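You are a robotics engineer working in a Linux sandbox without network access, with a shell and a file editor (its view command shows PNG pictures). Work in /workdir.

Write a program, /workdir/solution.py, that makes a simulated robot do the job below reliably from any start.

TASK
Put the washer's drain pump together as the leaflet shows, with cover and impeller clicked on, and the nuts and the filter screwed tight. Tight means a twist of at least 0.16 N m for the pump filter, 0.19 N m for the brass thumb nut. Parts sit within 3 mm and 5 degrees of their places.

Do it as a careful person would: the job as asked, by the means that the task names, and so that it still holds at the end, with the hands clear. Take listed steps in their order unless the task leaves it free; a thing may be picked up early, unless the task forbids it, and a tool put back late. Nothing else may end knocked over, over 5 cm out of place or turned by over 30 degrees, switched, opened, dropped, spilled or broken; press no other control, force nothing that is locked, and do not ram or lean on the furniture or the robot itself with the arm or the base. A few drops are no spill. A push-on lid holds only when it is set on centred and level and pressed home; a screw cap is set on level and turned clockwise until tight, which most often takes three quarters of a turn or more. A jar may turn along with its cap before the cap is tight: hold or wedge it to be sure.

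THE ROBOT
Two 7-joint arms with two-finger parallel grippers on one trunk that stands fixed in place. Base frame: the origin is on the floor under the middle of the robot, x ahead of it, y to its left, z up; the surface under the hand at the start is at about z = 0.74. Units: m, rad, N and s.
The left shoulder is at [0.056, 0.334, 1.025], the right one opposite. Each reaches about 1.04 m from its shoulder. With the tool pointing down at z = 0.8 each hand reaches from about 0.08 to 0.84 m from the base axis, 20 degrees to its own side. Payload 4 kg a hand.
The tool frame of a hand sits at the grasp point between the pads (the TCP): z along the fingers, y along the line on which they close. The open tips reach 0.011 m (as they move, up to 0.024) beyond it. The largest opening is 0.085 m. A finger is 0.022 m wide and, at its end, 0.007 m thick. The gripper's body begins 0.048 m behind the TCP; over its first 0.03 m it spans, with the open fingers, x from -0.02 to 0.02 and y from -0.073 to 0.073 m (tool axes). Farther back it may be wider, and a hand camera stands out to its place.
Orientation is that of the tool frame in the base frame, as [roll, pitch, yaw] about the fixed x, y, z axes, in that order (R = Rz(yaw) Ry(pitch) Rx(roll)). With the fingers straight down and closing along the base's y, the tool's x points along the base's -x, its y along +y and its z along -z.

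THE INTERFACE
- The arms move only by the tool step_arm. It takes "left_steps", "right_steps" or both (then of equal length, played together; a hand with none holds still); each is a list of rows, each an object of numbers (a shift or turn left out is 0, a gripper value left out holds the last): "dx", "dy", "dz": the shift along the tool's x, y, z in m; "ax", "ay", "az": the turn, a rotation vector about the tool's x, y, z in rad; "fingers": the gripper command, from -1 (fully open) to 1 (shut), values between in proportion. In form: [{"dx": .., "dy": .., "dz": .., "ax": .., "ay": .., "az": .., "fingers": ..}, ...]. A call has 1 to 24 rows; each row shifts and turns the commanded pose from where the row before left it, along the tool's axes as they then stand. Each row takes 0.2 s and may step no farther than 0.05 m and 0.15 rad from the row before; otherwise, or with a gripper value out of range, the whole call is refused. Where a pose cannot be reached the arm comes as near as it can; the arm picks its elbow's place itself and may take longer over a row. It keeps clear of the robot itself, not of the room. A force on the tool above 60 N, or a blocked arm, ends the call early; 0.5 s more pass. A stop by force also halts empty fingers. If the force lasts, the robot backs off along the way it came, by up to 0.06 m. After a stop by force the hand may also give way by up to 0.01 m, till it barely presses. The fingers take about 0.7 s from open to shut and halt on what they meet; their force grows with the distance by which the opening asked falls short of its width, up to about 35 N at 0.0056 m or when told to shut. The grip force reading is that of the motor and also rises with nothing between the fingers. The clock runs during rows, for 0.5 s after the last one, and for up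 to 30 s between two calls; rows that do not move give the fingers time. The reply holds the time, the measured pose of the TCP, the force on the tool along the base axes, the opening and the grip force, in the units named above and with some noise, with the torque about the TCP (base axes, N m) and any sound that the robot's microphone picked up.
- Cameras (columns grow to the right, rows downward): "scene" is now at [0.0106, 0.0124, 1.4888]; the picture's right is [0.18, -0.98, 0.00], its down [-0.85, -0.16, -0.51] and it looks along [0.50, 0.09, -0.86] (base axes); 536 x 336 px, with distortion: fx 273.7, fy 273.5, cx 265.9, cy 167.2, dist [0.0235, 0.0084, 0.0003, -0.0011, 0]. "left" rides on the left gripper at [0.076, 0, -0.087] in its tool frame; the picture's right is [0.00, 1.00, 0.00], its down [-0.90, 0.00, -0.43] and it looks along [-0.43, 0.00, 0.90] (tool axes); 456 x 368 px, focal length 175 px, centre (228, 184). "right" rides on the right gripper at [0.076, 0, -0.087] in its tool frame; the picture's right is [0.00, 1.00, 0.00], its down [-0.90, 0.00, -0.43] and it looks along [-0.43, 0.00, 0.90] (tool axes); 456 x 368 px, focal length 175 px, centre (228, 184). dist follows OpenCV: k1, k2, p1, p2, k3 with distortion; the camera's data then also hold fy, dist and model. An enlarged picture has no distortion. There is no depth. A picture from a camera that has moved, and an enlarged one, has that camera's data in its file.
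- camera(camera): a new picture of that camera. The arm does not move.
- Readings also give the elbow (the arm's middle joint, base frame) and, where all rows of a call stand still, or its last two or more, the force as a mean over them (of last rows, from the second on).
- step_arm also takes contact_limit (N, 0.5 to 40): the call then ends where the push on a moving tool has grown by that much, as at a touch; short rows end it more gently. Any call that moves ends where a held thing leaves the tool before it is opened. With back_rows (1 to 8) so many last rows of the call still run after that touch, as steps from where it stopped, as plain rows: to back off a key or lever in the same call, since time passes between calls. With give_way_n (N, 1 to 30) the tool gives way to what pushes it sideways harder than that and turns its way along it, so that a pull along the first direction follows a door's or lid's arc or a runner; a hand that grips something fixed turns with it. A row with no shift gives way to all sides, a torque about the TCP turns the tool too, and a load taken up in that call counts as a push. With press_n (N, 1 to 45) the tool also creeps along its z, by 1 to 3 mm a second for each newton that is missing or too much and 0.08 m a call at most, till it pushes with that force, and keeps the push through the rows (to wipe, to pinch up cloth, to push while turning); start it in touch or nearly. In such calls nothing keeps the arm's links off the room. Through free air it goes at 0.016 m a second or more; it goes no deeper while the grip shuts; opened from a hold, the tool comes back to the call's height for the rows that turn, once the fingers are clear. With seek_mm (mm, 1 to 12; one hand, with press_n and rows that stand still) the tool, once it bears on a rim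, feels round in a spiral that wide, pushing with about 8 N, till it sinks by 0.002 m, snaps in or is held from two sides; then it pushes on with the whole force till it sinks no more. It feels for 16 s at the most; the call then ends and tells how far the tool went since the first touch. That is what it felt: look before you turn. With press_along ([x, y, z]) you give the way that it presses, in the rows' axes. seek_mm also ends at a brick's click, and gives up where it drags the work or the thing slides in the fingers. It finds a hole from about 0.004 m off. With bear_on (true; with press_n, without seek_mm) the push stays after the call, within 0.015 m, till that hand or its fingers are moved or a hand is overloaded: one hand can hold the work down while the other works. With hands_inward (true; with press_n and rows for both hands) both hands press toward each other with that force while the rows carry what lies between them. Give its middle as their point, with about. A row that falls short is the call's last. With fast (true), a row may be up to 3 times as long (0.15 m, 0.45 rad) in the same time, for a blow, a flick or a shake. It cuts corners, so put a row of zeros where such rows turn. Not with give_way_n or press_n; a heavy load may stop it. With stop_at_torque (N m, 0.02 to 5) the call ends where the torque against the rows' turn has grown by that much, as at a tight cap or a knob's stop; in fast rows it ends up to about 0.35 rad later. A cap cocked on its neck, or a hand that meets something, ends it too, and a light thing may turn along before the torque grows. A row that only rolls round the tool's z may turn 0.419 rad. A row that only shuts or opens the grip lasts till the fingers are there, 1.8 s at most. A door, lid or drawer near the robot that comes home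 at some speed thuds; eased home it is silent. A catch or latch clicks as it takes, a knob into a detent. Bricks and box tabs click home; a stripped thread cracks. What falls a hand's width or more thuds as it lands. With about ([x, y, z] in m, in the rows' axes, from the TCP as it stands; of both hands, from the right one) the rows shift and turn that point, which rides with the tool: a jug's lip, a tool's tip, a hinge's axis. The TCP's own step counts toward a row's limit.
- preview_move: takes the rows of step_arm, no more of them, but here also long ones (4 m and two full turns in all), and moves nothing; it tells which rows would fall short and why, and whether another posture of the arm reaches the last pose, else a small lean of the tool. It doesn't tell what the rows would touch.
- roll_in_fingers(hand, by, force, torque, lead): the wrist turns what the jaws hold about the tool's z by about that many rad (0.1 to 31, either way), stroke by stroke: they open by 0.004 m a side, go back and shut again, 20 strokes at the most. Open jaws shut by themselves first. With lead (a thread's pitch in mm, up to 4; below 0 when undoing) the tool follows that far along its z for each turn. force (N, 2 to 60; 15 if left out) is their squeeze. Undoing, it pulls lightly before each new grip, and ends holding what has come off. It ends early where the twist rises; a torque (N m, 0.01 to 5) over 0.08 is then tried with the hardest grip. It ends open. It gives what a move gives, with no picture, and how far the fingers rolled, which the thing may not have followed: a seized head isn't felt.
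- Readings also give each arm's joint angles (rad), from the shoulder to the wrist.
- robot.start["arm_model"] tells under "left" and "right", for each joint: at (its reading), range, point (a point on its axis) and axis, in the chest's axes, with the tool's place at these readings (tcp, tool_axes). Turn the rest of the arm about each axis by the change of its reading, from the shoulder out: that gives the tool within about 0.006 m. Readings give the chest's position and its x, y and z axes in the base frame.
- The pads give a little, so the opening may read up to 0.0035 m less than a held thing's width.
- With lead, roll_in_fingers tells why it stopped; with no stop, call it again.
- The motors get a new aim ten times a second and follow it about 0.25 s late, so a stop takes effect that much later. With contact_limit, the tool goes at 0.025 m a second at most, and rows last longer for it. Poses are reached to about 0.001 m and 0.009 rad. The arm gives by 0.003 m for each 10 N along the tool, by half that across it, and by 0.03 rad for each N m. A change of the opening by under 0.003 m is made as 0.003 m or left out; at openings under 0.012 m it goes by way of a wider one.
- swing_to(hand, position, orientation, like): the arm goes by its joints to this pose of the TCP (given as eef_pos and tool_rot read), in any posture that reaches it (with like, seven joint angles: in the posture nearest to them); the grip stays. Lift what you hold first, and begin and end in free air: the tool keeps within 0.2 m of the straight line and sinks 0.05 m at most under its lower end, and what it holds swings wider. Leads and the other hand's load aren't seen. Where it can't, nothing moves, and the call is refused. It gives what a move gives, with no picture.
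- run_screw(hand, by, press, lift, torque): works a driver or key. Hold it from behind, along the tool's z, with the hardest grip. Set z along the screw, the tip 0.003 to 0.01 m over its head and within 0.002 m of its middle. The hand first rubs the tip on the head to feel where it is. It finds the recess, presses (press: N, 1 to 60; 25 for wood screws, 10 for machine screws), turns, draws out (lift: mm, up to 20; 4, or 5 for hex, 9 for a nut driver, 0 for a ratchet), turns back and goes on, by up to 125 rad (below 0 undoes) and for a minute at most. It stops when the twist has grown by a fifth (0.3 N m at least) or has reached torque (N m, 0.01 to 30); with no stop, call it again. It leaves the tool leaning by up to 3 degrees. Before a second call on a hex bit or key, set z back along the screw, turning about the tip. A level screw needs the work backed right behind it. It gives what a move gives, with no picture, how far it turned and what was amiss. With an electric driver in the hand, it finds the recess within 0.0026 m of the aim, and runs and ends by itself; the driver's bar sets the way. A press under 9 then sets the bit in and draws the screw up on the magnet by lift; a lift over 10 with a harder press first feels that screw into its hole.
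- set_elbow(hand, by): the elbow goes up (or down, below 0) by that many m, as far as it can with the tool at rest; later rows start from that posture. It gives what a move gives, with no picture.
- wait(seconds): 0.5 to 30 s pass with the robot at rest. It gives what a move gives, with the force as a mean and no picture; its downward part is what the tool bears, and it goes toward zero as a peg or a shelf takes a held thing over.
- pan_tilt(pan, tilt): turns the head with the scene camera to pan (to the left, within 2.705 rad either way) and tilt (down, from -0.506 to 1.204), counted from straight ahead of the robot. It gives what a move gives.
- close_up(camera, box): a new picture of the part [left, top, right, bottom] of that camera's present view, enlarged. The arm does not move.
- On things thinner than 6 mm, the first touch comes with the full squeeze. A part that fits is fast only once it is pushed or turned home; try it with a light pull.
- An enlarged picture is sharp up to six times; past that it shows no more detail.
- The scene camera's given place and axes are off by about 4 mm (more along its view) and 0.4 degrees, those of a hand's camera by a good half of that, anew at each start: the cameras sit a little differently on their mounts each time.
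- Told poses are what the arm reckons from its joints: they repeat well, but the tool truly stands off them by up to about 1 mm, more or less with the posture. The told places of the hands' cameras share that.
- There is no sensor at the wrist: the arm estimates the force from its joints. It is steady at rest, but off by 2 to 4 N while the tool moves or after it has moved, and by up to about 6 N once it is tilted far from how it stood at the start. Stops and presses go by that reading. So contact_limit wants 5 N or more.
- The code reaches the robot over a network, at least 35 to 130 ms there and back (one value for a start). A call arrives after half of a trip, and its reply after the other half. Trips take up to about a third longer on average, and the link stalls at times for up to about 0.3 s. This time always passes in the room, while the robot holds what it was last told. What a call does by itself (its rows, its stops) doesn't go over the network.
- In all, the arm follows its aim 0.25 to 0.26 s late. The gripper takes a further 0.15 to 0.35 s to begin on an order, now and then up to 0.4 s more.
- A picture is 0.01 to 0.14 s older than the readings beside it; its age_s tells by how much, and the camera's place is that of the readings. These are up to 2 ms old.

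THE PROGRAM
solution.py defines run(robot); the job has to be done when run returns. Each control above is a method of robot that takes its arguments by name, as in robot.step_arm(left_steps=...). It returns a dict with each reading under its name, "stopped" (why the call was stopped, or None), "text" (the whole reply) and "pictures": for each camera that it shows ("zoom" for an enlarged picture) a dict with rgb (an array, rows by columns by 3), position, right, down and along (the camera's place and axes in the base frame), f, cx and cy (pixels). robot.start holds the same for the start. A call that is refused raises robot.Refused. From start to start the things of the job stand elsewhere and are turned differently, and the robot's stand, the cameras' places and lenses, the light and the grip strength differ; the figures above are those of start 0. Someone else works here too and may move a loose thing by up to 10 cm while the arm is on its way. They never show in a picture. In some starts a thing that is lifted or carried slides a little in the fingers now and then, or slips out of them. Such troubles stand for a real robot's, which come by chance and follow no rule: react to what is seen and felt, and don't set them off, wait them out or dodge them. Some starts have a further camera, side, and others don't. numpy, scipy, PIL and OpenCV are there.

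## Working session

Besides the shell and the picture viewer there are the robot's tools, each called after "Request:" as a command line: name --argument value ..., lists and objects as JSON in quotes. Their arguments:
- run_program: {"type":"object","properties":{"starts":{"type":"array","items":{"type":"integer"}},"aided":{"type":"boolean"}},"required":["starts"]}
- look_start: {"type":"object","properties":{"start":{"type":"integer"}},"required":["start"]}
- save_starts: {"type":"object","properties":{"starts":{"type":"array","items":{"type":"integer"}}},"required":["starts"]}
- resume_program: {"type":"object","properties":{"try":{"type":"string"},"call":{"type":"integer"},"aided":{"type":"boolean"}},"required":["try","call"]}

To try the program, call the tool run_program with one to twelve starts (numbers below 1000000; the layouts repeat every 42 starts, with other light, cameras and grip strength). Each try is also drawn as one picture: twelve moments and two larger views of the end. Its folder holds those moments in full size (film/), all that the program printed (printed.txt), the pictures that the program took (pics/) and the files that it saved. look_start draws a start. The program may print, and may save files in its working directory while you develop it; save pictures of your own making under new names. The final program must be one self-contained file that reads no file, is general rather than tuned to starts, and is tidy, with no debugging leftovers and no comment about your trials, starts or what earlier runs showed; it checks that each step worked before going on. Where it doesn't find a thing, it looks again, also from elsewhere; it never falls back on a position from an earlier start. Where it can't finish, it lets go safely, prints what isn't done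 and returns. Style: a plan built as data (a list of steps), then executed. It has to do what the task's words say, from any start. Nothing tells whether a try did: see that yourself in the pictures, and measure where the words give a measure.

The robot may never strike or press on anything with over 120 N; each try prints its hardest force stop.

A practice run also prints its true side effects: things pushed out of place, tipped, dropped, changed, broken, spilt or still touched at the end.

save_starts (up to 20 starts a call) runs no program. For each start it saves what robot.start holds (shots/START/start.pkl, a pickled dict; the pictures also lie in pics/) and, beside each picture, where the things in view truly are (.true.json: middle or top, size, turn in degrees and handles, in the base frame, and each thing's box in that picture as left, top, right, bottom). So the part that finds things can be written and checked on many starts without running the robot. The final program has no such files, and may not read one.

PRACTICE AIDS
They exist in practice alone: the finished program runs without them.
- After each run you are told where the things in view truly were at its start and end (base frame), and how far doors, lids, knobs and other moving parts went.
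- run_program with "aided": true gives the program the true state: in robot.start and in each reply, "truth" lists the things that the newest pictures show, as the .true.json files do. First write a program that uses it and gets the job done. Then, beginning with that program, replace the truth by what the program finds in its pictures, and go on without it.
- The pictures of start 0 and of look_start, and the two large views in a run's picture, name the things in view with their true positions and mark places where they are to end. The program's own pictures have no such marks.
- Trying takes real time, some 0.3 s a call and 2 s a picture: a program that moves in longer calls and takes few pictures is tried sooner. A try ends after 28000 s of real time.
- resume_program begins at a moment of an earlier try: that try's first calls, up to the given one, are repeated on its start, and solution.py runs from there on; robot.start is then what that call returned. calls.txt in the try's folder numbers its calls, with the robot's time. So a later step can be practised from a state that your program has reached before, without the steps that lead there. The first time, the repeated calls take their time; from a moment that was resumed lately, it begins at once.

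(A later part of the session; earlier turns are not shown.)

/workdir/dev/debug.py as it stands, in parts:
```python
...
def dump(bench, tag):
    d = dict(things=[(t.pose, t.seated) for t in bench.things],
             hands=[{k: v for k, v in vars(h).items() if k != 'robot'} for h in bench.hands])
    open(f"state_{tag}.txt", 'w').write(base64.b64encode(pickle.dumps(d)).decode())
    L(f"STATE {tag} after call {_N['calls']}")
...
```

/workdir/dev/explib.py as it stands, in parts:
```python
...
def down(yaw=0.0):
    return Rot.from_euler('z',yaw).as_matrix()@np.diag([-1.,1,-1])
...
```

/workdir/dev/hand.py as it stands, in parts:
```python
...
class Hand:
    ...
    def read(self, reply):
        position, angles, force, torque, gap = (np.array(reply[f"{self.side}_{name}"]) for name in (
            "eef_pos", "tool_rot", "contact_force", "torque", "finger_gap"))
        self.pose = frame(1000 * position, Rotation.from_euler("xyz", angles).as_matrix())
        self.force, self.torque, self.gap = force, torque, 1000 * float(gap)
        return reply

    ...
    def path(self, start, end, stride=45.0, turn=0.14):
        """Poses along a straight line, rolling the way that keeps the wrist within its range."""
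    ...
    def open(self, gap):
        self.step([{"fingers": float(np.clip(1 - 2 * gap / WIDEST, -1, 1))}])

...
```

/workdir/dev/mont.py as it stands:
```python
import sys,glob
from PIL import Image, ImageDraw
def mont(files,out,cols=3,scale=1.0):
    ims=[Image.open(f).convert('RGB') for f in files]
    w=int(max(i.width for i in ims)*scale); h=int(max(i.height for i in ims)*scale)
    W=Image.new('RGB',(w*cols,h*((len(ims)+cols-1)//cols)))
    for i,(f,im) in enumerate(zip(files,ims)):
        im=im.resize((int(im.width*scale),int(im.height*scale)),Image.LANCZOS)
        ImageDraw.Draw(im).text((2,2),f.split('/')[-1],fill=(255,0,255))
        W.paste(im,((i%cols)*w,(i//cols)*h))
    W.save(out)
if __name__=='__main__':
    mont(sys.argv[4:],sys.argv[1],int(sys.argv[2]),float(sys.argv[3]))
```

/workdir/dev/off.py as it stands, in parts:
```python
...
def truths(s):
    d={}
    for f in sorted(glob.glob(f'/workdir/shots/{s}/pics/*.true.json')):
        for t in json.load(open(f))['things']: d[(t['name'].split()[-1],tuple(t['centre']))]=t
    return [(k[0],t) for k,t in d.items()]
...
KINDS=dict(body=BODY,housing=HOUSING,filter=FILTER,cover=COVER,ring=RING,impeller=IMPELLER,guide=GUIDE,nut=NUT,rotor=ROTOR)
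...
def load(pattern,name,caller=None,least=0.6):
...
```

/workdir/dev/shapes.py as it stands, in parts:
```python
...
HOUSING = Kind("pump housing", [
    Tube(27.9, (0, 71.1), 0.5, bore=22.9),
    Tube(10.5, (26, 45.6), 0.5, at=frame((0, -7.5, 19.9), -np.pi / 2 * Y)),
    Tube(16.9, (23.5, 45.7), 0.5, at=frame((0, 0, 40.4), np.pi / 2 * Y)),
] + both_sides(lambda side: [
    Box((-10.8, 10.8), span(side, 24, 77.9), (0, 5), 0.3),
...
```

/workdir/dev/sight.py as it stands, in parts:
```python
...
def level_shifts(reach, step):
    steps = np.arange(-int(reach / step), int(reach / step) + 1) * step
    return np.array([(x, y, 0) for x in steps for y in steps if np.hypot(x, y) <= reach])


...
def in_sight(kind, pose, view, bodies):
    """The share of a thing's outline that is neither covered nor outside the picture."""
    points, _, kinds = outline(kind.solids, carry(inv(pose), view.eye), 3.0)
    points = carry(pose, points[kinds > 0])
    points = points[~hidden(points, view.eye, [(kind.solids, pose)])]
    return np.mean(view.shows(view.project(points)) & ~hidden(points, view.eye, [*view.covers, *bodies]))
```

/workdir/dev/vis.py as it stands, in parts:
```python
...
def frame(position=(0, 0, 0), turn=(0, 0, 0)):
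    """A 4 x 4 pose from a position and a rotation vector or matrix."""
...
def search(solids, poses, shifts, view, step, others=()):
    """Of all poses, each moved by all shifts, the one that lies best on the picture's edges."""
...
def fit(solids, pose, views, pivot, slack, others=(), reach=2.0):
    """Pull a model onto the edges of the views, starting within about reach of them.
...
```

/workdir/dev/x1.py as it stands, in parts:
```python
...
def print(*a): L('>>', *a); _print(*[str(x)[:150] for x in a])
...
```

View /tmp/m.png

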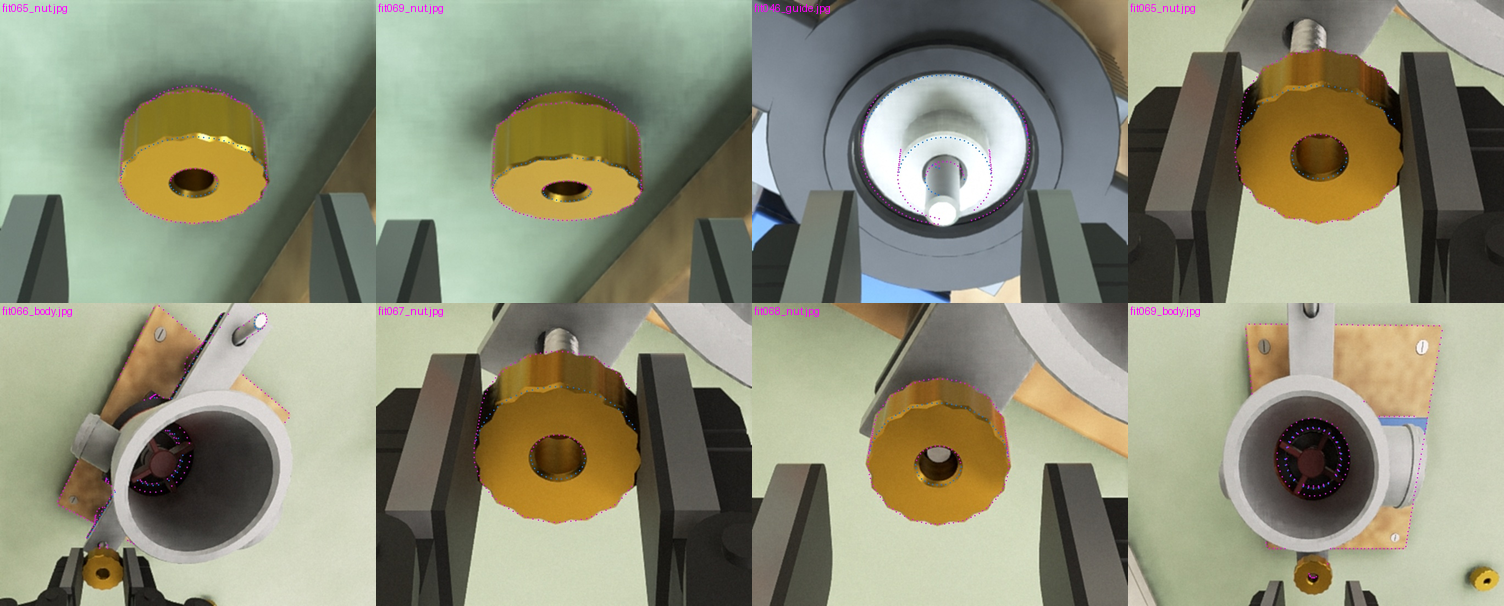

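```bash
cd /workdir; python3 - <<'E'
import pickle,numpy as np
s=pickle.load(open('shots/7/start.pkl','rb'))
for side in('left','right'):
    m=s['arm_model'][side]
    print(side,{k:(np.round(v,3).tolist()) for k,v in m.items() if k in('at','range','axis','point')})
print([k for k in s.keys()])
E
grep -n "filter" runs/026_start7/log.txt | tail -12 | cut -c1-150; sed -n '/#60[5-9] /,/#633 /p' runs/026_start7/log.txt | cut -c1-130; tail -5 runs/026_start7/calls.txt | cut -c1-200
```

```text
left {'at': [0.146, 0.334, -0.496, 1.385, 0.157, 1.461, 2.506], 'range': [[-3.054, 3.054], [-2.199, 2.199], [-3.054, 3.054], [0.035, 2.531], [-3.054, 3.054], [-2.042, 2.042], [-3.054, 3.054]], 'point': [[0.06, 0.33, -0.128], [0.061, 0.335, 0.0], [0.13, 0.332, 0.199], [0.195, 0.316, 0.398], [0.358, 0.188, 0.377], [0.442, 0.126, 0.365], [0.442, 0.126, 0.198]], 'axis': [[0.0, 0.0, -1.0], [0.145, 0.989, 0.0], [0.325, -0.048, 0.945], [0.572, 0.805, -0.156], [0.8, -0.59, -0.11], [0.594, 0.805, -0.0], [-0.0, -0.0, -1.0]]}
right {'at': [-0.161, 0.319, -0.79, 1.521, 0.227, 1.396, 2.498], 'range': [[-3.054, 3.054], [-2.199, 2.199], [-3.054, 3.054], [0.035, 2.531], [-3.054, 3.054], [-2.042, 2.042], [-3.054, 3.054]], 'point': [[0.06, -0.33, -0.128], [0.059, -0.335, 0.0], [0.123, -0.352, 0.2], [0.185, -0.358, 0.401], [0.345, -0.229, 0.366], [0.429, -0.166, 0.348], [0.429, -0.166, 0.181]], 'axis': [[0.0, 0.0, 1.0], [0.16, 0.987, 0.0], [-0.309, 0.05, -0.95], [-0.553, 0.803, 0.223], [-0.788, -0.591, 0.173], [-0.6, 0.8, 0.001], [-0.0, -0.001, 1.0]]}
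['stopped', 'text', 't', 'left_eef_pos', 'left_tool_rot', 'left_contact_force', 'left_torque', 'left_finger_gap', 'left_gripper_force', 'left_joint angles', 'left_elbow', 'right_eef_pos', 'right_tool_rot', 'right_contact_force', 'right_torque', 'right_finger_gap', 'right_gripper_force', 'right_joint angles', 'right_elbow', 'chest position', 'chest axes', 'pictures', 'arm_model']
18:   fit12 filter share 0.81 at [ 699.5 -224.4   19.1] rot [-45.7  69.2  55.6] moved [-2.9  1.7 -0.3] [ 0.1  0.1 -3. ]
106:   fit31 filter share 0.80 at [ 699.5 -224.4   19.2] rot [-45.7  69.2  55.7] moved [-3.   1.7 -0.2] [ 0.1  0.1 -3. ]
624:   fit66 filter share 0.78 at [ 698.4 -225.1   19.3] rot [-45.6  69.2  55.6] moved [-0.1  0.3  0.1] [ 0.1  0.  -0.1]
632:   fit68 filter share 0.71 at [647.7 -78.7 147.1] rot [ -0.5   0.  -15.2] moved [ 0.5 -0.4 -0.9] [ 0.1 -0.1 -0.4]
633:   aim pump filter true-prior [ 0.5  0.  -0. ] tilt 1 vs 0 true-fit [0.6 0.3 1.6] tilt 1 vs 0
640:   fit69 filter share 0.83 at [649.2 -80.  102.1] rot [  0.1  -0.1 -15.3] moved [-0.3  0.   0.2] [ 0.1  0.2 -0.1]
641:   inspect pump filter 6.2 [-0.1 -0.7]
645:   fit71 filter share 0.86 at [651.2 -79.8 104.3] rot [ -0.4  -0.3 164. ] moved [ 0.1 -0.1 -0.2] [-0.2  0.   1.5]
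646:   inspect pump filter 2.3 [ 1.4 -0.6]
691:   fit72 filter share 0.87 at [651.2 -80.   96.1] rot [ -0.4  -0.1 154.2] moved [-0.   0.1 -0.1] [-0.1  0.1 -2.5]
692:   inspect pump filter 0.3 [ 1.4 -0.8]
693:>> pump filter [20. 34.] turns 2.06 left 0.3
#605 t894 step_ r n1  p[ 650.2 -146.7  134.2] h85 f[-0.9 -0.2  0.8] tz0.050 g72.4/0 
#606 t896 step_ r n10  p[ 717.  -183.8   86.1] h67 f[-0.3 -0.4 -0.3] tz0.050 g72.4/0 
   fit66 filter share 0.78 at [ 698.4 -225.1   19.3] rot [-45.6  69.2  55.6] moved [-0.1  0.3  0.1] [ 0.1  0.  -0.1]
#608 t897 step_ r n1  p[ 715.2 -184.6   85.9] h67 f[-0.2 -0.2 -2.2] tz0.080 g72.4/0 
#609 t901 step_ r n12 {'contact_limit': 8} p[ 715.1 -184.7   38.4] h67 f[ 1.4 -1.3 -0.5] tz0.100 g72.4/0 
#610 t901 step_ r n1  p[ 715.2 -184.7   38.6] h67 f[ 1.2 -1.4 -0.7] tz0.080 g72.4/0 
#611 t903 step_ r n1  p[ 715.2 -184.7   38.8] h67 f[ 1.2 -1.5 -0.6] tz0.090 g57.6/41 
#612 t909 step_ r n24  p[ 660.7 -107.   250.8] h42 f[-2.5 -0.4 -1.1] tz0.270 g57.6/42 
#613 t912 step_ r n11  p[638.9 -75.8 194.2] h164 f[-3.7 -0.3 -0.8] tz0.540 g57.6/42 
   fit67 body share 0.00 at [649.9 -79.4   0.9] rot [-0.  -0.2 -0.2] moved [-0. -0. -0.] [ 0. -0.  0.]
   fit68 filter share 0.71 at [647.7 -78.7 147.1] rot [ -0.5   0.  -15.2] moved [ 0.5 -0.4 -0.9] [ 0.1 -0.1 -0.4]
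   aim pump filter true-prior [ 0.5  0.  -0. ] tilt 1 vs 0 true-fit [0.6 0.3 1.6] tilt 1 vs 0
#616 t914 step_ r n1  p[640.2 -76.4 192.8] h166 f[-3.4 -0.8 -0.7] tz0.510 g57.6/42 
#617 t918 step_ r n15 {'contact_limit': 8} p[640.1 -77.4 150.3] h167 f[-3.2 -1.5 -1.9] tz0.570 g57.6/41 stopped in row 15 (right h
   lower True [-0.4 -0.5 -1.3]
#618 t919 step_ r n1  p[640.3 -76.6 151.5] h166 f[-3.8 -1.4 -0.1] tz0.710 g66.0/0 
#619 t920 step_ r n1  p[639.7 -75.7 183.2] h166 f[-3.9 -1.   0.8] tz0.410 g66.0/0 
#620 t920 step_ r n1  p[640.6 -76.1 180.7] h166 f[-2.3  0.9  1.4] tz0.170 g66.0/0 
   fit69 filter share 0.83 at [649.2 -80.  102.1] rot [  0.1  -0.1 -15.3] moved [-0.3  0.   0.2] [ 0.1  0.2 -0.1]
   inspect pump filter 6.2 [-0.1 -0.7]
#622 t922 step_ r n1  p[640.5 -76.  180.8] h166 f[-2.3  1.   1.4] tz0.180 g66.0/0 
#623 t927 step_ r n22  p[650.  -80.3 212.3] h20 f[ 0.1 -0.8  0. ] tz0.010 g66.0/0 
   fit70 body share 0.81 at [650.2 -79.2   0.8] rot [ 0.  -0.2 -0.1] moved [ 0.3  0.2 -0.1] [ 0.  -0.   0.1]
   fit71 filter share 0.86 at [651.2 -79.8 104.3] rot [ -0.4  -0.3 164. ] moved [ 0.1 -0.1 -0.2] [-0.2  0.   1.5]
   inspect pump filter 2.3 [ 1.4 -0.6]
#626 t930 step_ r n5  p[650.  -79.7 214.5] h-16 f[-0.6 -0.3  0.5] tz0.090 g66.0/0 
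#627 t932 step_ r n8 {'contact_limit': 8} p[650.  -78.7 184.1] h-16 f[-1.5 -0.7 -0.5] tz0.070 g66.0/0 
#628 t933 step_ r n1  p[649.9 -78.6 184.4] h-16 f[-1.5 -0.6 -0.4] tz0.080 g66.0/0 
#629 t934 step_ r n1  p[649.7 -79.3 184.6] h-16 f[-2.3 -2.9 -0.3] tz0.000 g12.0/41 
#630 t938 step_ r n13 {'stop_at_torque': 0.3} p[650.3 -79.3 183.9] h-95 f[ 1.4 -0.2  1.6] tz0.060 g12.0/41 
#631 t940 step_ r n1  p[649.8 -79.1 183. ] h-95 f[-1.5 -1.9 -0.4] tz-0.070 g20.8/0 
#632 t941 step_ r n1  p[649.8 -79.1 183.3] h-95 f[-1.5 -2.  -0.5] tz-0.070 g65.6/0 
#633 t946 step_ r n23  p[649.8 -79.  182.7] h47 f[-1.   0.3  0.5] tz0.080 g65.6/0 right hand out of reach, approached as far as th
667 1014.8 s step_arm
668 1016.4 s step_arm
669 1017.1 s step_arm
670 1017.2 s close_up
671 1020.9 s step_arm
```

```bash
cd /workdir/dev; cat > /tmp/t1.py <<'E'
exec(open('/workdir/dev/off.py').read())
import re
# housing: right way round against reversed
for v in load('/workdir/runs/0[12][0-9]_start*/fit*.pkl','housing',None,0.3):
    p=v.d['pose']; s=int(re.search(r'start(\d+)',v.file)[1])
    T=[t for n,t in truths(s) if n=='housing']
    r=[]
    for flip in (0,np.pi):
        q,sh=fit(HOUSING.solids,p@frame(turn=flip*Z),[v],p,[3,3,.5,.002,.002,.05],v.known,1.5)
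        sp=HOUSING.solids[1:3]
        _,s2=fit(sp,q,[v],q,[.01]*3+[1e-4]*3,v.known+[(HOUSING.solids,q)],.5)
        r+= [sh,s2]
    if T and np.linalg.norm(np.array(T[0]['centre'][:2])*1000-p[:2,3])<15:
        ok=abs((np.degrees(np.arctan2(p[1,0],p[0,0]))-T[0]['yaw']-90+180)%360-180)<90
        if not ok: r=r[2:]+r[:2]
        print(v.file[14:-4],v.d['caller'][:22].ljust(22),ok,'all %.2f %.2f  spouts %.2f %.2f'%(r[0],r[2],r[1],r[3]),'seen %.2f'%in_sight(HOUSING,p,v,v.known))
E
python3 /tmp/t1.py | tail -42
```

```text
016_start2/fit010 fit_level<recognise    True all 0.79 0.67  spouts 0.57 0.12 seen 1.00
016_start2/fit020 fit_level<recognise    True all 0.79 0.68  spouts 0.56 0.13 seen 1.00
016_start2/fit043 fit_level<recognise    True all 0.79 0.67  spouts 0.55 0.11 seen 1.00
016_start2/fit056 fit_level<recognise    True all 0.80 0.69  spouts 0.57 0.15 seen 1.00
016_start2/fit066 fit_level<recognise    True all 0.79 0.68  spouts 0.53 0.14 seen 1.00
016_start3/fit011 fit_level<recognise    True all 0.95 0.85  spouts 0.76 0.18 seen 1.00
016_start3/fit032 fit_level<recognise    True all 0.94 0.84  spouts 0.70 0.16 seen 1.00
016_start3/fit045 fit_level<recognise    True all 0.94 0.83  spouts 0.71 0.14 seen 1.00
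016_start4/fit014 fit_level<recognise    True all 0.93 0.82  spouts 0.74 0.20 seen 1.00
016_start4/fit028 fit_level<recognise    True all 0.93 0.83  spouts 0.73 0.23 seen 1.00
016_start4/fit058 fit_level<recognise    False all 0.94 0.83  spouts 0.80 0.29 seen 1.00
016_start4/fit068 fit_level<recognise    False all 0.94 0.84  spouts 0.76 0.27 seen 1.00
019_start1/fit010 fit_level<recognise    True all 0.91 0.78  spouts 0.70 0.17 seen 1.00
019_start1/fit040 fit_level<take         True all 0.86 0.74  spouts 0.67 0.17 seen 1.00
019_start2/fit010 fit_level<recognise    True all 0.80 0.68  spouts 0.56 0.13 seen 1.00
019_start2/fit039 fit_level<take         True all 0.67 0.58  spouts 0.55 0.11 seen 1.00
019_start3/fit011 fit_level<recognise    True all 0.95 0.84  spouts 0.76 0.17 seen 1.00
019_start3/fit034 fit_level<recognise    True all 0.94 0.83  spouts 0.74 0.14 seen 1.00
019_start3/fit048 fit_level<recognise    True all 0.94 0.84  spouts 0.74 0.17 seen 1.00
019_start3/fit051 fit_level<take         True all 0.66 0.60  spouts 0.47 0.13 seen 1.00
019_start4/fit012 fit_level<recognise    True all 0.92 0.83  spouts 0.73 0.25 seen 1.00
019_start4/fit039 fit_level<recognise    False all 0.94 0.83  spouts 0.78 0.25 seen 1.00
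019_start4/fit052 fit_level<recognise    False all 0.94 0.81  spouts 0.78 0.17 seen 1.00
019_start4/fit056 fit_level<take         False all 0.77 0.63  spouts 0.74 0.09 seen 1.00
026_start0/fit007 fit_level<recognise    True all 0.92 0.82  spouts 0.74 0.29 seen 1.00
026_start0/fit032 fit_level<recognise    True all 0.91 0.82  spouts 0.73 0.28 seen 1.00
026_start0/fit049 fit_level<recognise    True all 0.91 0.81  spouts 0.71 0.27 seen 1.00
026_start3/fit011 fit_level<recognise    True all 0.95 0.84  spouts 0.77 0.17 seen 1.00
026_start3/fit027 fit_level<recognise    True all 0.93 0.83  spouts 0.69 0.14 seen 1.00
026_start3/fit050 fit_level<recognise    True all 0.94 0.84  spouts 0.69 0.16 seen 1.00
026_start3/fit061 fit_level<take         True all 0.61 0.54  spouts 0.46 0.13 seen 1.00
026_start5/fit011 fit_level<recognise    False all 0.92 0.84  spouts 0.71 0.16 seen 1.00
026_start5/fit051 fit_level<take         False all 0.79 0.70  spouts 0.40 0.12 seen 1.00
026_start6/fit007 fit_level<recognise    True all 0.88 0.78  spouts 0.63 0.18 seen 1.00
026_start6/fit040 fit_level<take         True all 0.72 0.64  spouts 0.61 0.11 seen 1.00
026_start7/fit011 fit_level<recognise    True all 0.86 0.76  spouts 0.59 0.16 seen 1.00
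026_start7/fit030 fit_level<recognise    True all 0.86 0.76  spouts 0.63 0.20 seen 1.00
026_start7/fit048 fit_level<take         True all 0.73 0.60  spouts 0.65 0.13 seen 0.99
026_start8/fit008 fit_level<recognise    True all 0.86 0.69  spouts 0.74 0.18 seen 0.57
026_start8/fit009 fit_level<recognise    True all 0.47 0.44  spouts 0.34 0.21 seen 0.58
026_start8/fit016 fit_level<recognise    False all 0.92 0.80  spouts 0.78 0.23 seen 1.00
026_start8/fit037 fit_level<take         False all 0.83 0.73  spouts 0.64 0.12 seen 0.90
```

```bash
cd /workdir/runs; grep -E "fit.* (body|nut|ring|impeller)|lower|aim|seek" 026_start5/log.txt | sed -n '28,200p' | cut -c1-125 | sed 's/moved.*//; s/press_along.*seek_mm/seek/' | grep -v rotor | tail -48; grep -h "fit.* body" 026_start[3678]/log.txt | awk '{printf "%s ", $4}'
```

```text
   aim shaft guide true-prior [-1.2  0.4 -0.4] tilt 0 vs 0 true-fit [-1.2 -1.  -1.3] tilt 0 vs 0
   lower True [ 0.2  0.2 -0.9]
   fit41 impeller share 0.94 at [591.7 383.1   0.1] rot [ 0. -0. 32.] 
   fit42 body share 0.51 at [650.3  69.7  -0.5] rot [ 0.1 -0.3 -0. ] 
   fit43 impeller share 0.90 at [648.1  68.1  88.5] rot [-0.3 -0.2 59.8] 
   aim impeller true-prior [-0.9 -0.6  0.5] tilt 0 vs 0 true-fit [-1.1 -0.1 -0.2] tilt 0 vs 0
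#147 t246 step_ l n5 {'press_n': 12, 'press_along': [-0.0019999986666669333, -0.0015926497311820574, 0.9999967317307428], 'se
   lower True [ 3.1  3.2 -1.1]
   fit44 impeller share 0.87 at [650.9  70.2  70.5] rot [ 0.1  0.  59.9] 
   fit45 ring share 0.96 at [744.   81.3  -0.4] rot [ 0. -0.  0.] 
   fit46 body share 0.80 at [649.1  67.6   0.5] rot [ 0.  -0.1 -0.1] 
   fit47 ring share 0.93 at [647.3  64.6  95. ] rot [-0.1 -0.2 59.1] 
   aim seal ring true-prior [ 0.9  0.3 -0.8] tilt 0 vs 0 true-fit [-2.1 -1.3 -0.6] tilt 0 vs 0
   fit48 body share 0.79 at [648.5  67.7   0.6] rot [ 0.  -0.  -0.1] 
   fit49 ring share 0.92 at [648.9  68.1  92.9] rot [-0.1 -0.2 59.1] 
   aim seal ring true-prior [-2.3 -1.1 -0.1] tilt 0 vs 0 true-fit [-1.5 -1.6  0.2] tilt 0 vs 0
   lower True [-0.3  0.5 -2.2]
   fit50 ring share 0.91 at [648.3  67.9  60.3] rot [-0.1 -0.1 59.1] 
   fit53 body share 0.80 at [647.8  67.9   0.3] rot [-0.  -0.2 -0.4] 
   aim pump housing true-prior [-1.3  0.9  0.3] tilt 0 vs 0 true-fit [-8.4  0.5  0.8] tilt 0 vs 0
   fit55 body share 0.83 at [647.6  68.2   0.1] rot [-0.  -0.2 -0.3] 
   aim pump housing true-prior [-8.4 -0.   0.9] tilt 0 vs 0 true-fit [-7.6 -0.3 -0.3] tilt 0 vs 0
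#211 t337 step_ l n5 {'press_n': 12, 'press_along': [0.009999833334166664, 0.0035924662305098502, 0.9999435471663746], 'seek_
#213 t356 step_ l n5 {'press_n': 12, 'press_along': [-0.01199971200207359, 0.010591692853029255, 0.9998719032728014], 'seek_m
#215 t368 step_ l n5 {'press_n': 12, 'press_along': [0.006999942833473393, 0.005592487416806864, 0.9999598616368662], 'seek_m
   lower True [ 1.5 -5.9 -0.9]
   fit58 nut share 0.07 at [711.4 192.7   0.1] rot [-0. -0.  0.] 
   fit59 nut share 0.66 at [691.  252.9  -0.6] rot [ 0. -0.  0.] 
   fit60 nut share 0.94 at [476.1 187.4   0.2] rot [ 0. -0.  0.] 
   fit63 nut share 0.86 at [689.2 250.8  -0.2] rot [ 0. -0.  0.] 
   fit64 body share 0.74 at [649.4  68.2   0.1] rot [ 0.  -0.2 -0.2] 
   fit65 nut share 0.88 at [646.7 134.4  95.5] rot [-0.  -0.7 14.9] 
   aim brass thumb nut true-prior [-1.9  0.3 -0.3] tilt 0 vs 1 true-fit [-1.2 -1.1 -0.5] tilt 0 vs 1
   fit66 body share 0.74 at [649.3  68.1  -0. ] rot [ 0.  -0.2 -0.2] 
   fit67 nut share 0.90 at [649.4 134.4  94.3] rot [ 0.2 -0.2 14.8] 
   aim brass thumb nut true-prior [-0.7 -1.4 -0.5] tilt 0 vs 0 true-fit [-1.1 -1.3 -0.7] tilt 0 vs 0
   lower True [-0.2  0.2 -0. ]
   fit68 nut share 0.87 at [649.6 134.8  81.9] rot [ 0.  -0.1 14.8] 
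   fit69 body share 0.72 at [648.1  67.9   0. ] rot [ 0.1 -0.2 -0.3] 
   fit70 nut share 0.80 at [648.3 134.7  81.4] rot [ 0.  -0.3 -0.3] 
   fit71 nut share 0.84 at [647.  135.9  75.4] rot [-0.1 -0.1 -0.3] 
   fit72 nut share 0.85 at [476.5 185.5   0.5] rot [ 0. -0.  0.] 
   fit73 body share 0.40 at [649.9  67.7   0.2] rot [ 0.1 -0.1 -0.4] 
   fit74 nut share 0.90 at [646.8   1.6  95.4] rot [ -0.3  -0.2 104.8] 
   aim brass thumb nut true-prior [-1.2 -0.3  1.3] tilt 0 vs 0 true-fit [-2.5  0.9  0.4] tilt 0 vs 0
#460 t746 step_ l n5 {'press_n': 12, 'press_along': [-0.0019999986666669337, -0.0055926132503008995, 0.9999823611856192], 'se
   lower True [ -5.9 -10.5  -9.1]
   fit75 nut share 0.29 at [649.1  -1.6  65.8] rot [  0.3  -0.2 104.9] 
0.87 0.83 0.80 0.78 0.84 0.87 0.64 0.79 0.72 0.58 0.80 0.87 0.84 0.86 0.82 0.79 0.82 0.81 0.82 0.78 0.55 0.74 0.77 0.78 0.77 0.73 0.82 0.85 0.84 0.82 0.81 0.83 0.82 0.79 0.83 0.73 0.72 0.79 0.00 0.81 0.85 0.84 0.83 0.82 0.80 0.85 0.88 0.80 0.79 0.57 0.85 0.78 0.86 
```

```bash
cd /workdir/dev; cat > /tmp/t2.py <<'E'
exec(open('/workdir/dev/off.py').read())
import re,os
rng=np.random.default_rng(0)
rows={}
for log in sorted(glob.glob('/workdir/runs/0[12][0-9]_start*/log.txt')):
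    Ls=open(log).read().split('\n')
    for a,b in zip(Ls,Ls[1:]):
        m=re.match(r'\s+aim .*true-fit \[(.*?)\] tilt (\d+)',b); n=re.match(r'\s+fit(\d+) (\w+)',a)
        if not m or not n or int(m[2])>2 or n[2]=='body': continue
        f=os.path.dirname(log)+'/fit%03d.pkl'%int(n[1])
        v=load(f,n[2],None,0)[0]; kind=KINDS[n[2]]; tool=v.d['tool']
        off=np.array(m[1].split(),float); good=v.d['pose']
        if np.linalg.norm(off)>3.5: good=frame(tool[:3,:3]@off)@good
        pivot=tool@frame((24-kind.grip[2])*Z); sh=level_shifts(7,.7)[:,(0,2,1)]@pivot[:3,:3].T
        F=lambda p: fit(kind.solids,p,[v],pivot,[3,.7,2,.003,.003,.03],v.known,1.5)
        out=[]
        for d in ((0,0,0),(0,0,5),(5,0,0),(-4,0,0)):
            p=frame(tool[:3,:3]@(np.array(d)+rng.normal(0,.5,3)))@good
            q0,s0=F(p); q1,s1=F(search(kind.solids,[p],sh,v,.7,v.known))
            out.append((s0,np.linalg.norm((q0-good)[:3,3]),s1,np.linalg.norm((q1-good)[:3,3])))
        rows.setdefault(n[2],[]).append(out)
pickle.dump(rows,open('/tmp/inhand.pkl','wb'))
for k,r in rows.items():
    r=np.array(r); print(k,len(r),'share at prior min %.2f med %.2f'%(r[:,0,0].min(),np.median(r[:,0,0])))
    for margin in (0,.1,.2):
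        e=np.where(r[...,2]>r[...,0]+margin,r[...,3],r[...,1]); print('   margin',margin,'bad(>2.5):',(e>2.5).sum(0))
E
python3 /tmp/t2.py; cd ..; python3 dev/mont.py /tmp/m.png 3 0.6 $(ls runs/026_start6/fit*_filter.jpg | tail -2) runs/026_start5/fit075_nut.jpg
```

```text
cover 10 share at prior min 0.76 med 0.80
   margin 0 bad(>2.5): [0 0 0 0]
   margin 0.1 bad(>2.5): [0 0 0 0]
   margin 0.2 bad(>2.5): [0 0 0 0]
rotor 18 share at prior min 0.60 med 0.79
   margin 0 bad(>2.5): [2 6 9 6]
   margin 0.1 bad(>2.5): [2 6 9 6]
   margin 0.2 bad(>2.5): [2 8 9 7]
guide 9 share at prior min 0.76 med 0.80
   margin 0 bad(>2.5): [0 0 0 0]
   margin 0.1 bad(>2.5): [0 0 0 0]
   margin 0.2 bad(>2.5): [0 0 0 1]
impeller 10 share at prior min 0.88 med 0.91
   margin 0 bad(>2.5): [0 0 0 0]
   margin 0.1 bad(>2.5): [0 0 0 0]
   margin 0.2 bad(>2.5): [0 0 0 0]
ring 11 share at prior min 0.86 med 0.90
   margin 0 bad(>2.5): [0 0 0 2]
   margin 0.1 bad(>2.5): [0 0 0 2]
   margin 0.2 bad(>2.5): [0 0 0 2]
housing 11 share at prior min 0.59 med 0.68
   margin 0 bad(>2.5): [2 3 2 2]
   margin 0.1 bad(>2.5): [2 3 2 2]
   margin 0.2 bad(>2.5): [2 5 2 2]
nut 19 share at prior min 0.88 med 0.89
   margin 0 bad(>2.5): [0 0 0 0]
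   margin 0.1 bad(>2.5): [0 0 0 0]
   margin 0.2 bad(>2.5): [0 0 0 0]
filter 11 share at prior min 0.72 med 0.89
   margin 0 bad(>2.5): [0 0 0 0]
   margin 0.1 bad(>2.5): [0 1 0 0]
   margin 0.2 bad(>2.5): [0 1 0 0]
```

View /tmp/m.png

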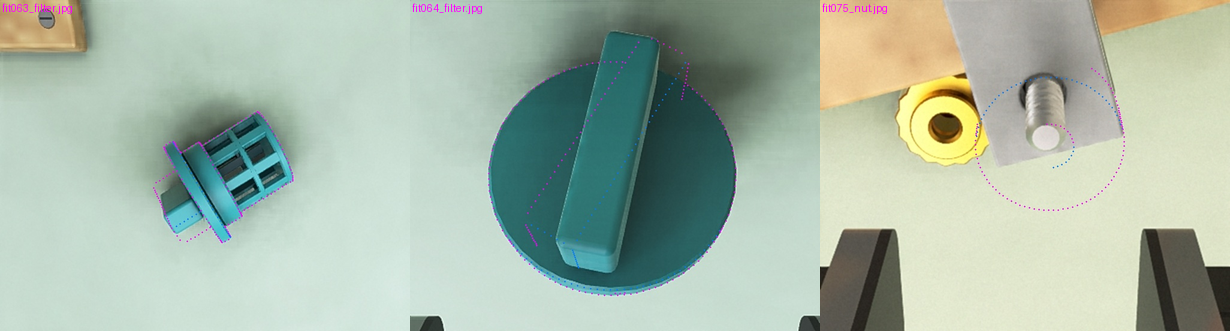

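```bash
cd /workdir
grep -h "turns" runs/026_*/log.txt; grep -h "fit.* \(guide\|rotor\|nut\|impeller\|cover\|ring\|housing\|filter\)" -A1 runs/026_*/log.txt | grep -B1 inspect | grep fit | awk '{a[$2]=a[$2]" "$4} END{for(k in a)print k,a[k]}'
```

```text
>> brass thumb nut [25. 20. 12. -8. 39.] turns 6.33 left 1.5
>> brass thumb nut [ 9. 28.  6.  8. 46.] turns 6.26 left 1.2
>> pump filter [34. 24.] turns 2.23 left 0.3
>> brass thumb nut [23. 37.] turns 6.24 left 0.2
>> brass thumb nut [23. 11.  2. 22. 40.] turns 6.15 left 0.7
>> brass thumb nut [42. 32.] turns 6.07 left 1.0
>> brass thumb nut [36. 31.] turns 6.24 left 0.3
>> brass thumb nut [43. 40.] turns 6.07 left 0.2
>> pump filter [20. 34.] turns 2.06 left 0.3
>> brass thumb nut [34. 35.] turns 6.15 left 0.6
>> brass thumb nut [40. 36.] turns 6.21 left 0.6
>> pump filter [43. 85.] turns 2.05 left 0.4
rotor  0.86 0.84 0.83 0.80 0.82
guide  0.52 0.58 0.51 0.65
nut  0.84 0.80 0.86 0.88 0.86 0.84 0.87 0.80 0.84 0.82 0.88 0.89 0.87 0.88 0.90 0.84 0.86 0.85 0.88 0.79 0.87 0.87 0.83 0.79 0.86 0.86 0.85
ring  0.94 0.91 0.86 0.62 0.92 0.95
filter  0.97 0.87 0.89 0.83 0.86 0.87 0.90 0.86 0.88
impeller  0.98 0.87 0.96 0.97 0.96
cover  0.99 1.00 1.00 1.00 1.00 1.00
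housing  0.65 0.69 0.67 0.75 0.72
```

```bash
cd /workdir/runs; grep -l "leaves\|left the\|slip" */log.txt */printed.txt 2>/dev/null; grep -h -B4 -A2 -i "leaves\|left the\|slip\|thud" 009*/log.txt 009*/printed.txt 2>/dev/null | cut -c1-260 | head -30; grep -h -o "heard: [a-z ]*" */log.txt | sort | uniq -c
```

```text
009_start0/log.txt
019_start2/log.txt
009_start0/printed.txt
019_start2/printed.txt
#105 t135 step_ l n1  p[457.  262.7  89.3] h-30 f[-0.3  0.2  1.4] tz0.020 g19.9/0 left joints allow a turn about the tool's z of: [3.84, -4.538]
#106 t137 step_ l n7 {'contact_limit': 8} p[456.3 261.9  64.3] h-30 f[0.  2.2 1.7] tz0.020 g19.9/0 left joints allow a turn about the tool's z of: [3.84, -4.538]
#107 t138 step_ l n1  p[456.4 262.   64.3] h-30 f[0.2 2.3 1.1] tz-0.040 g19.9/0 left joints allow a turn about the tool's z of: [3.84, -4.538]
#108 t139 step_ l n1  p[456.4 262.2  63.9] h-30 f[0.6 1.8 1.3] tz0.000 g5.9/33 left joints allow a turn about the tool's z of: [3.84, -4.538]
#109 t142 step_ l n12  p[543.1 114.4 166. ] h6 f[-0.7  0.8 -0.1] tz0.070 g0.0/26 left joints allow a turn about the tool's z of: [4.363, -3.316] | heard: thud | stopped in row 8 (left hand): the held thing left the tool; the commanded pose is now the measured 
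--
    hand.go(*self.route(hand.pose, goal, load, grip))
    ~~~~~~~^^^^^^^^^^^^^^^^^^^^^^^^^^^^^^^^^^^^^^^^^^
  File "solution.py", line 590, in go
    raise Trouble(f"the {self.side} hand was stopped: {stopped}")
<run_path>.Trouble: the left hand was stopped: stopped in row 8 (left hand): the held thing left the tool; the commanded pose is now the measured one
     33 heard: snap
      1 heard: thud 
```

```bash
cd /workdir/runs; grep -h -B7 -A2 -i "leaves\|left the\|slip\|thud" 019_start2/log.txt | cut -c1-230 | sed 's/press_along.*seek_mm/seek/' | head -30
```

```text
#503 t832 step_ l n5 {'press_n': 12, 'seek': 3} p[640.9  19.8 157.1] h-0 f[0.  1.4 6.5] tz0.390 g57.7/39 the left tool went since the first touch: 
#504 t833 step_ l n2 {'contact_limit': 8} p[640.9  19.9 157. ] h-0 f[-1.1  0.6 13.9] tz0.410 g57.7/39 
#505 t839 step_ l n5 {'press_n': 12, 'seek': 3} p[641.   19.9 157.1] h-1 f[-0.6 -1.2 -1.2] tz0.350 g57.7/39 the left tool went since the first tou
#506 t840 step_ l n2 {'contact_limit': 8} p[640.9  19.6 157.1] h1 f[ 0.4 -0.2 -0.5] tz0.210 g57.7/38 stopped in row 2 (left hand): TOUCH
#507 t857 step_ l n5 {'press_n': 12, 'seek': 3} p[640.9  19.8 156.9] h0 f[ 2.2 10.5  5. ] tz0.320 g57.7/39 the left tool went since the first touch:
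   lower False [0.2 0.7 2.7]
#508 t859 step_ l n1  p[639.2  20.  168.7] h-3 f[  8.6   9.8 -44.2] tz0.420 g58.1/37 
#509 t860 step_ l n1  p[637.8   9.2 227.3] h3 f[-1.1  0.  -0.7] tz0.260 g0.0/13 stopped in row 1 (left hand): the held thing left the tool
>> Once more, as the left hand was stopped: stopped in row 1 (left hand): the held thing left the tool; the commanded pose is now the measured one.
#510 t861 step_ l n1  p[637.7   9.1 227.3] h3 f[-1.1 -0.3 -0.8] tz0.280 g12.1/0 
#511 t862 step_ l n1  p[637.7   9.3 260.2] h3 f[ 0.1 -0.9 -1.7] tz0.170 g12.1/0 
```

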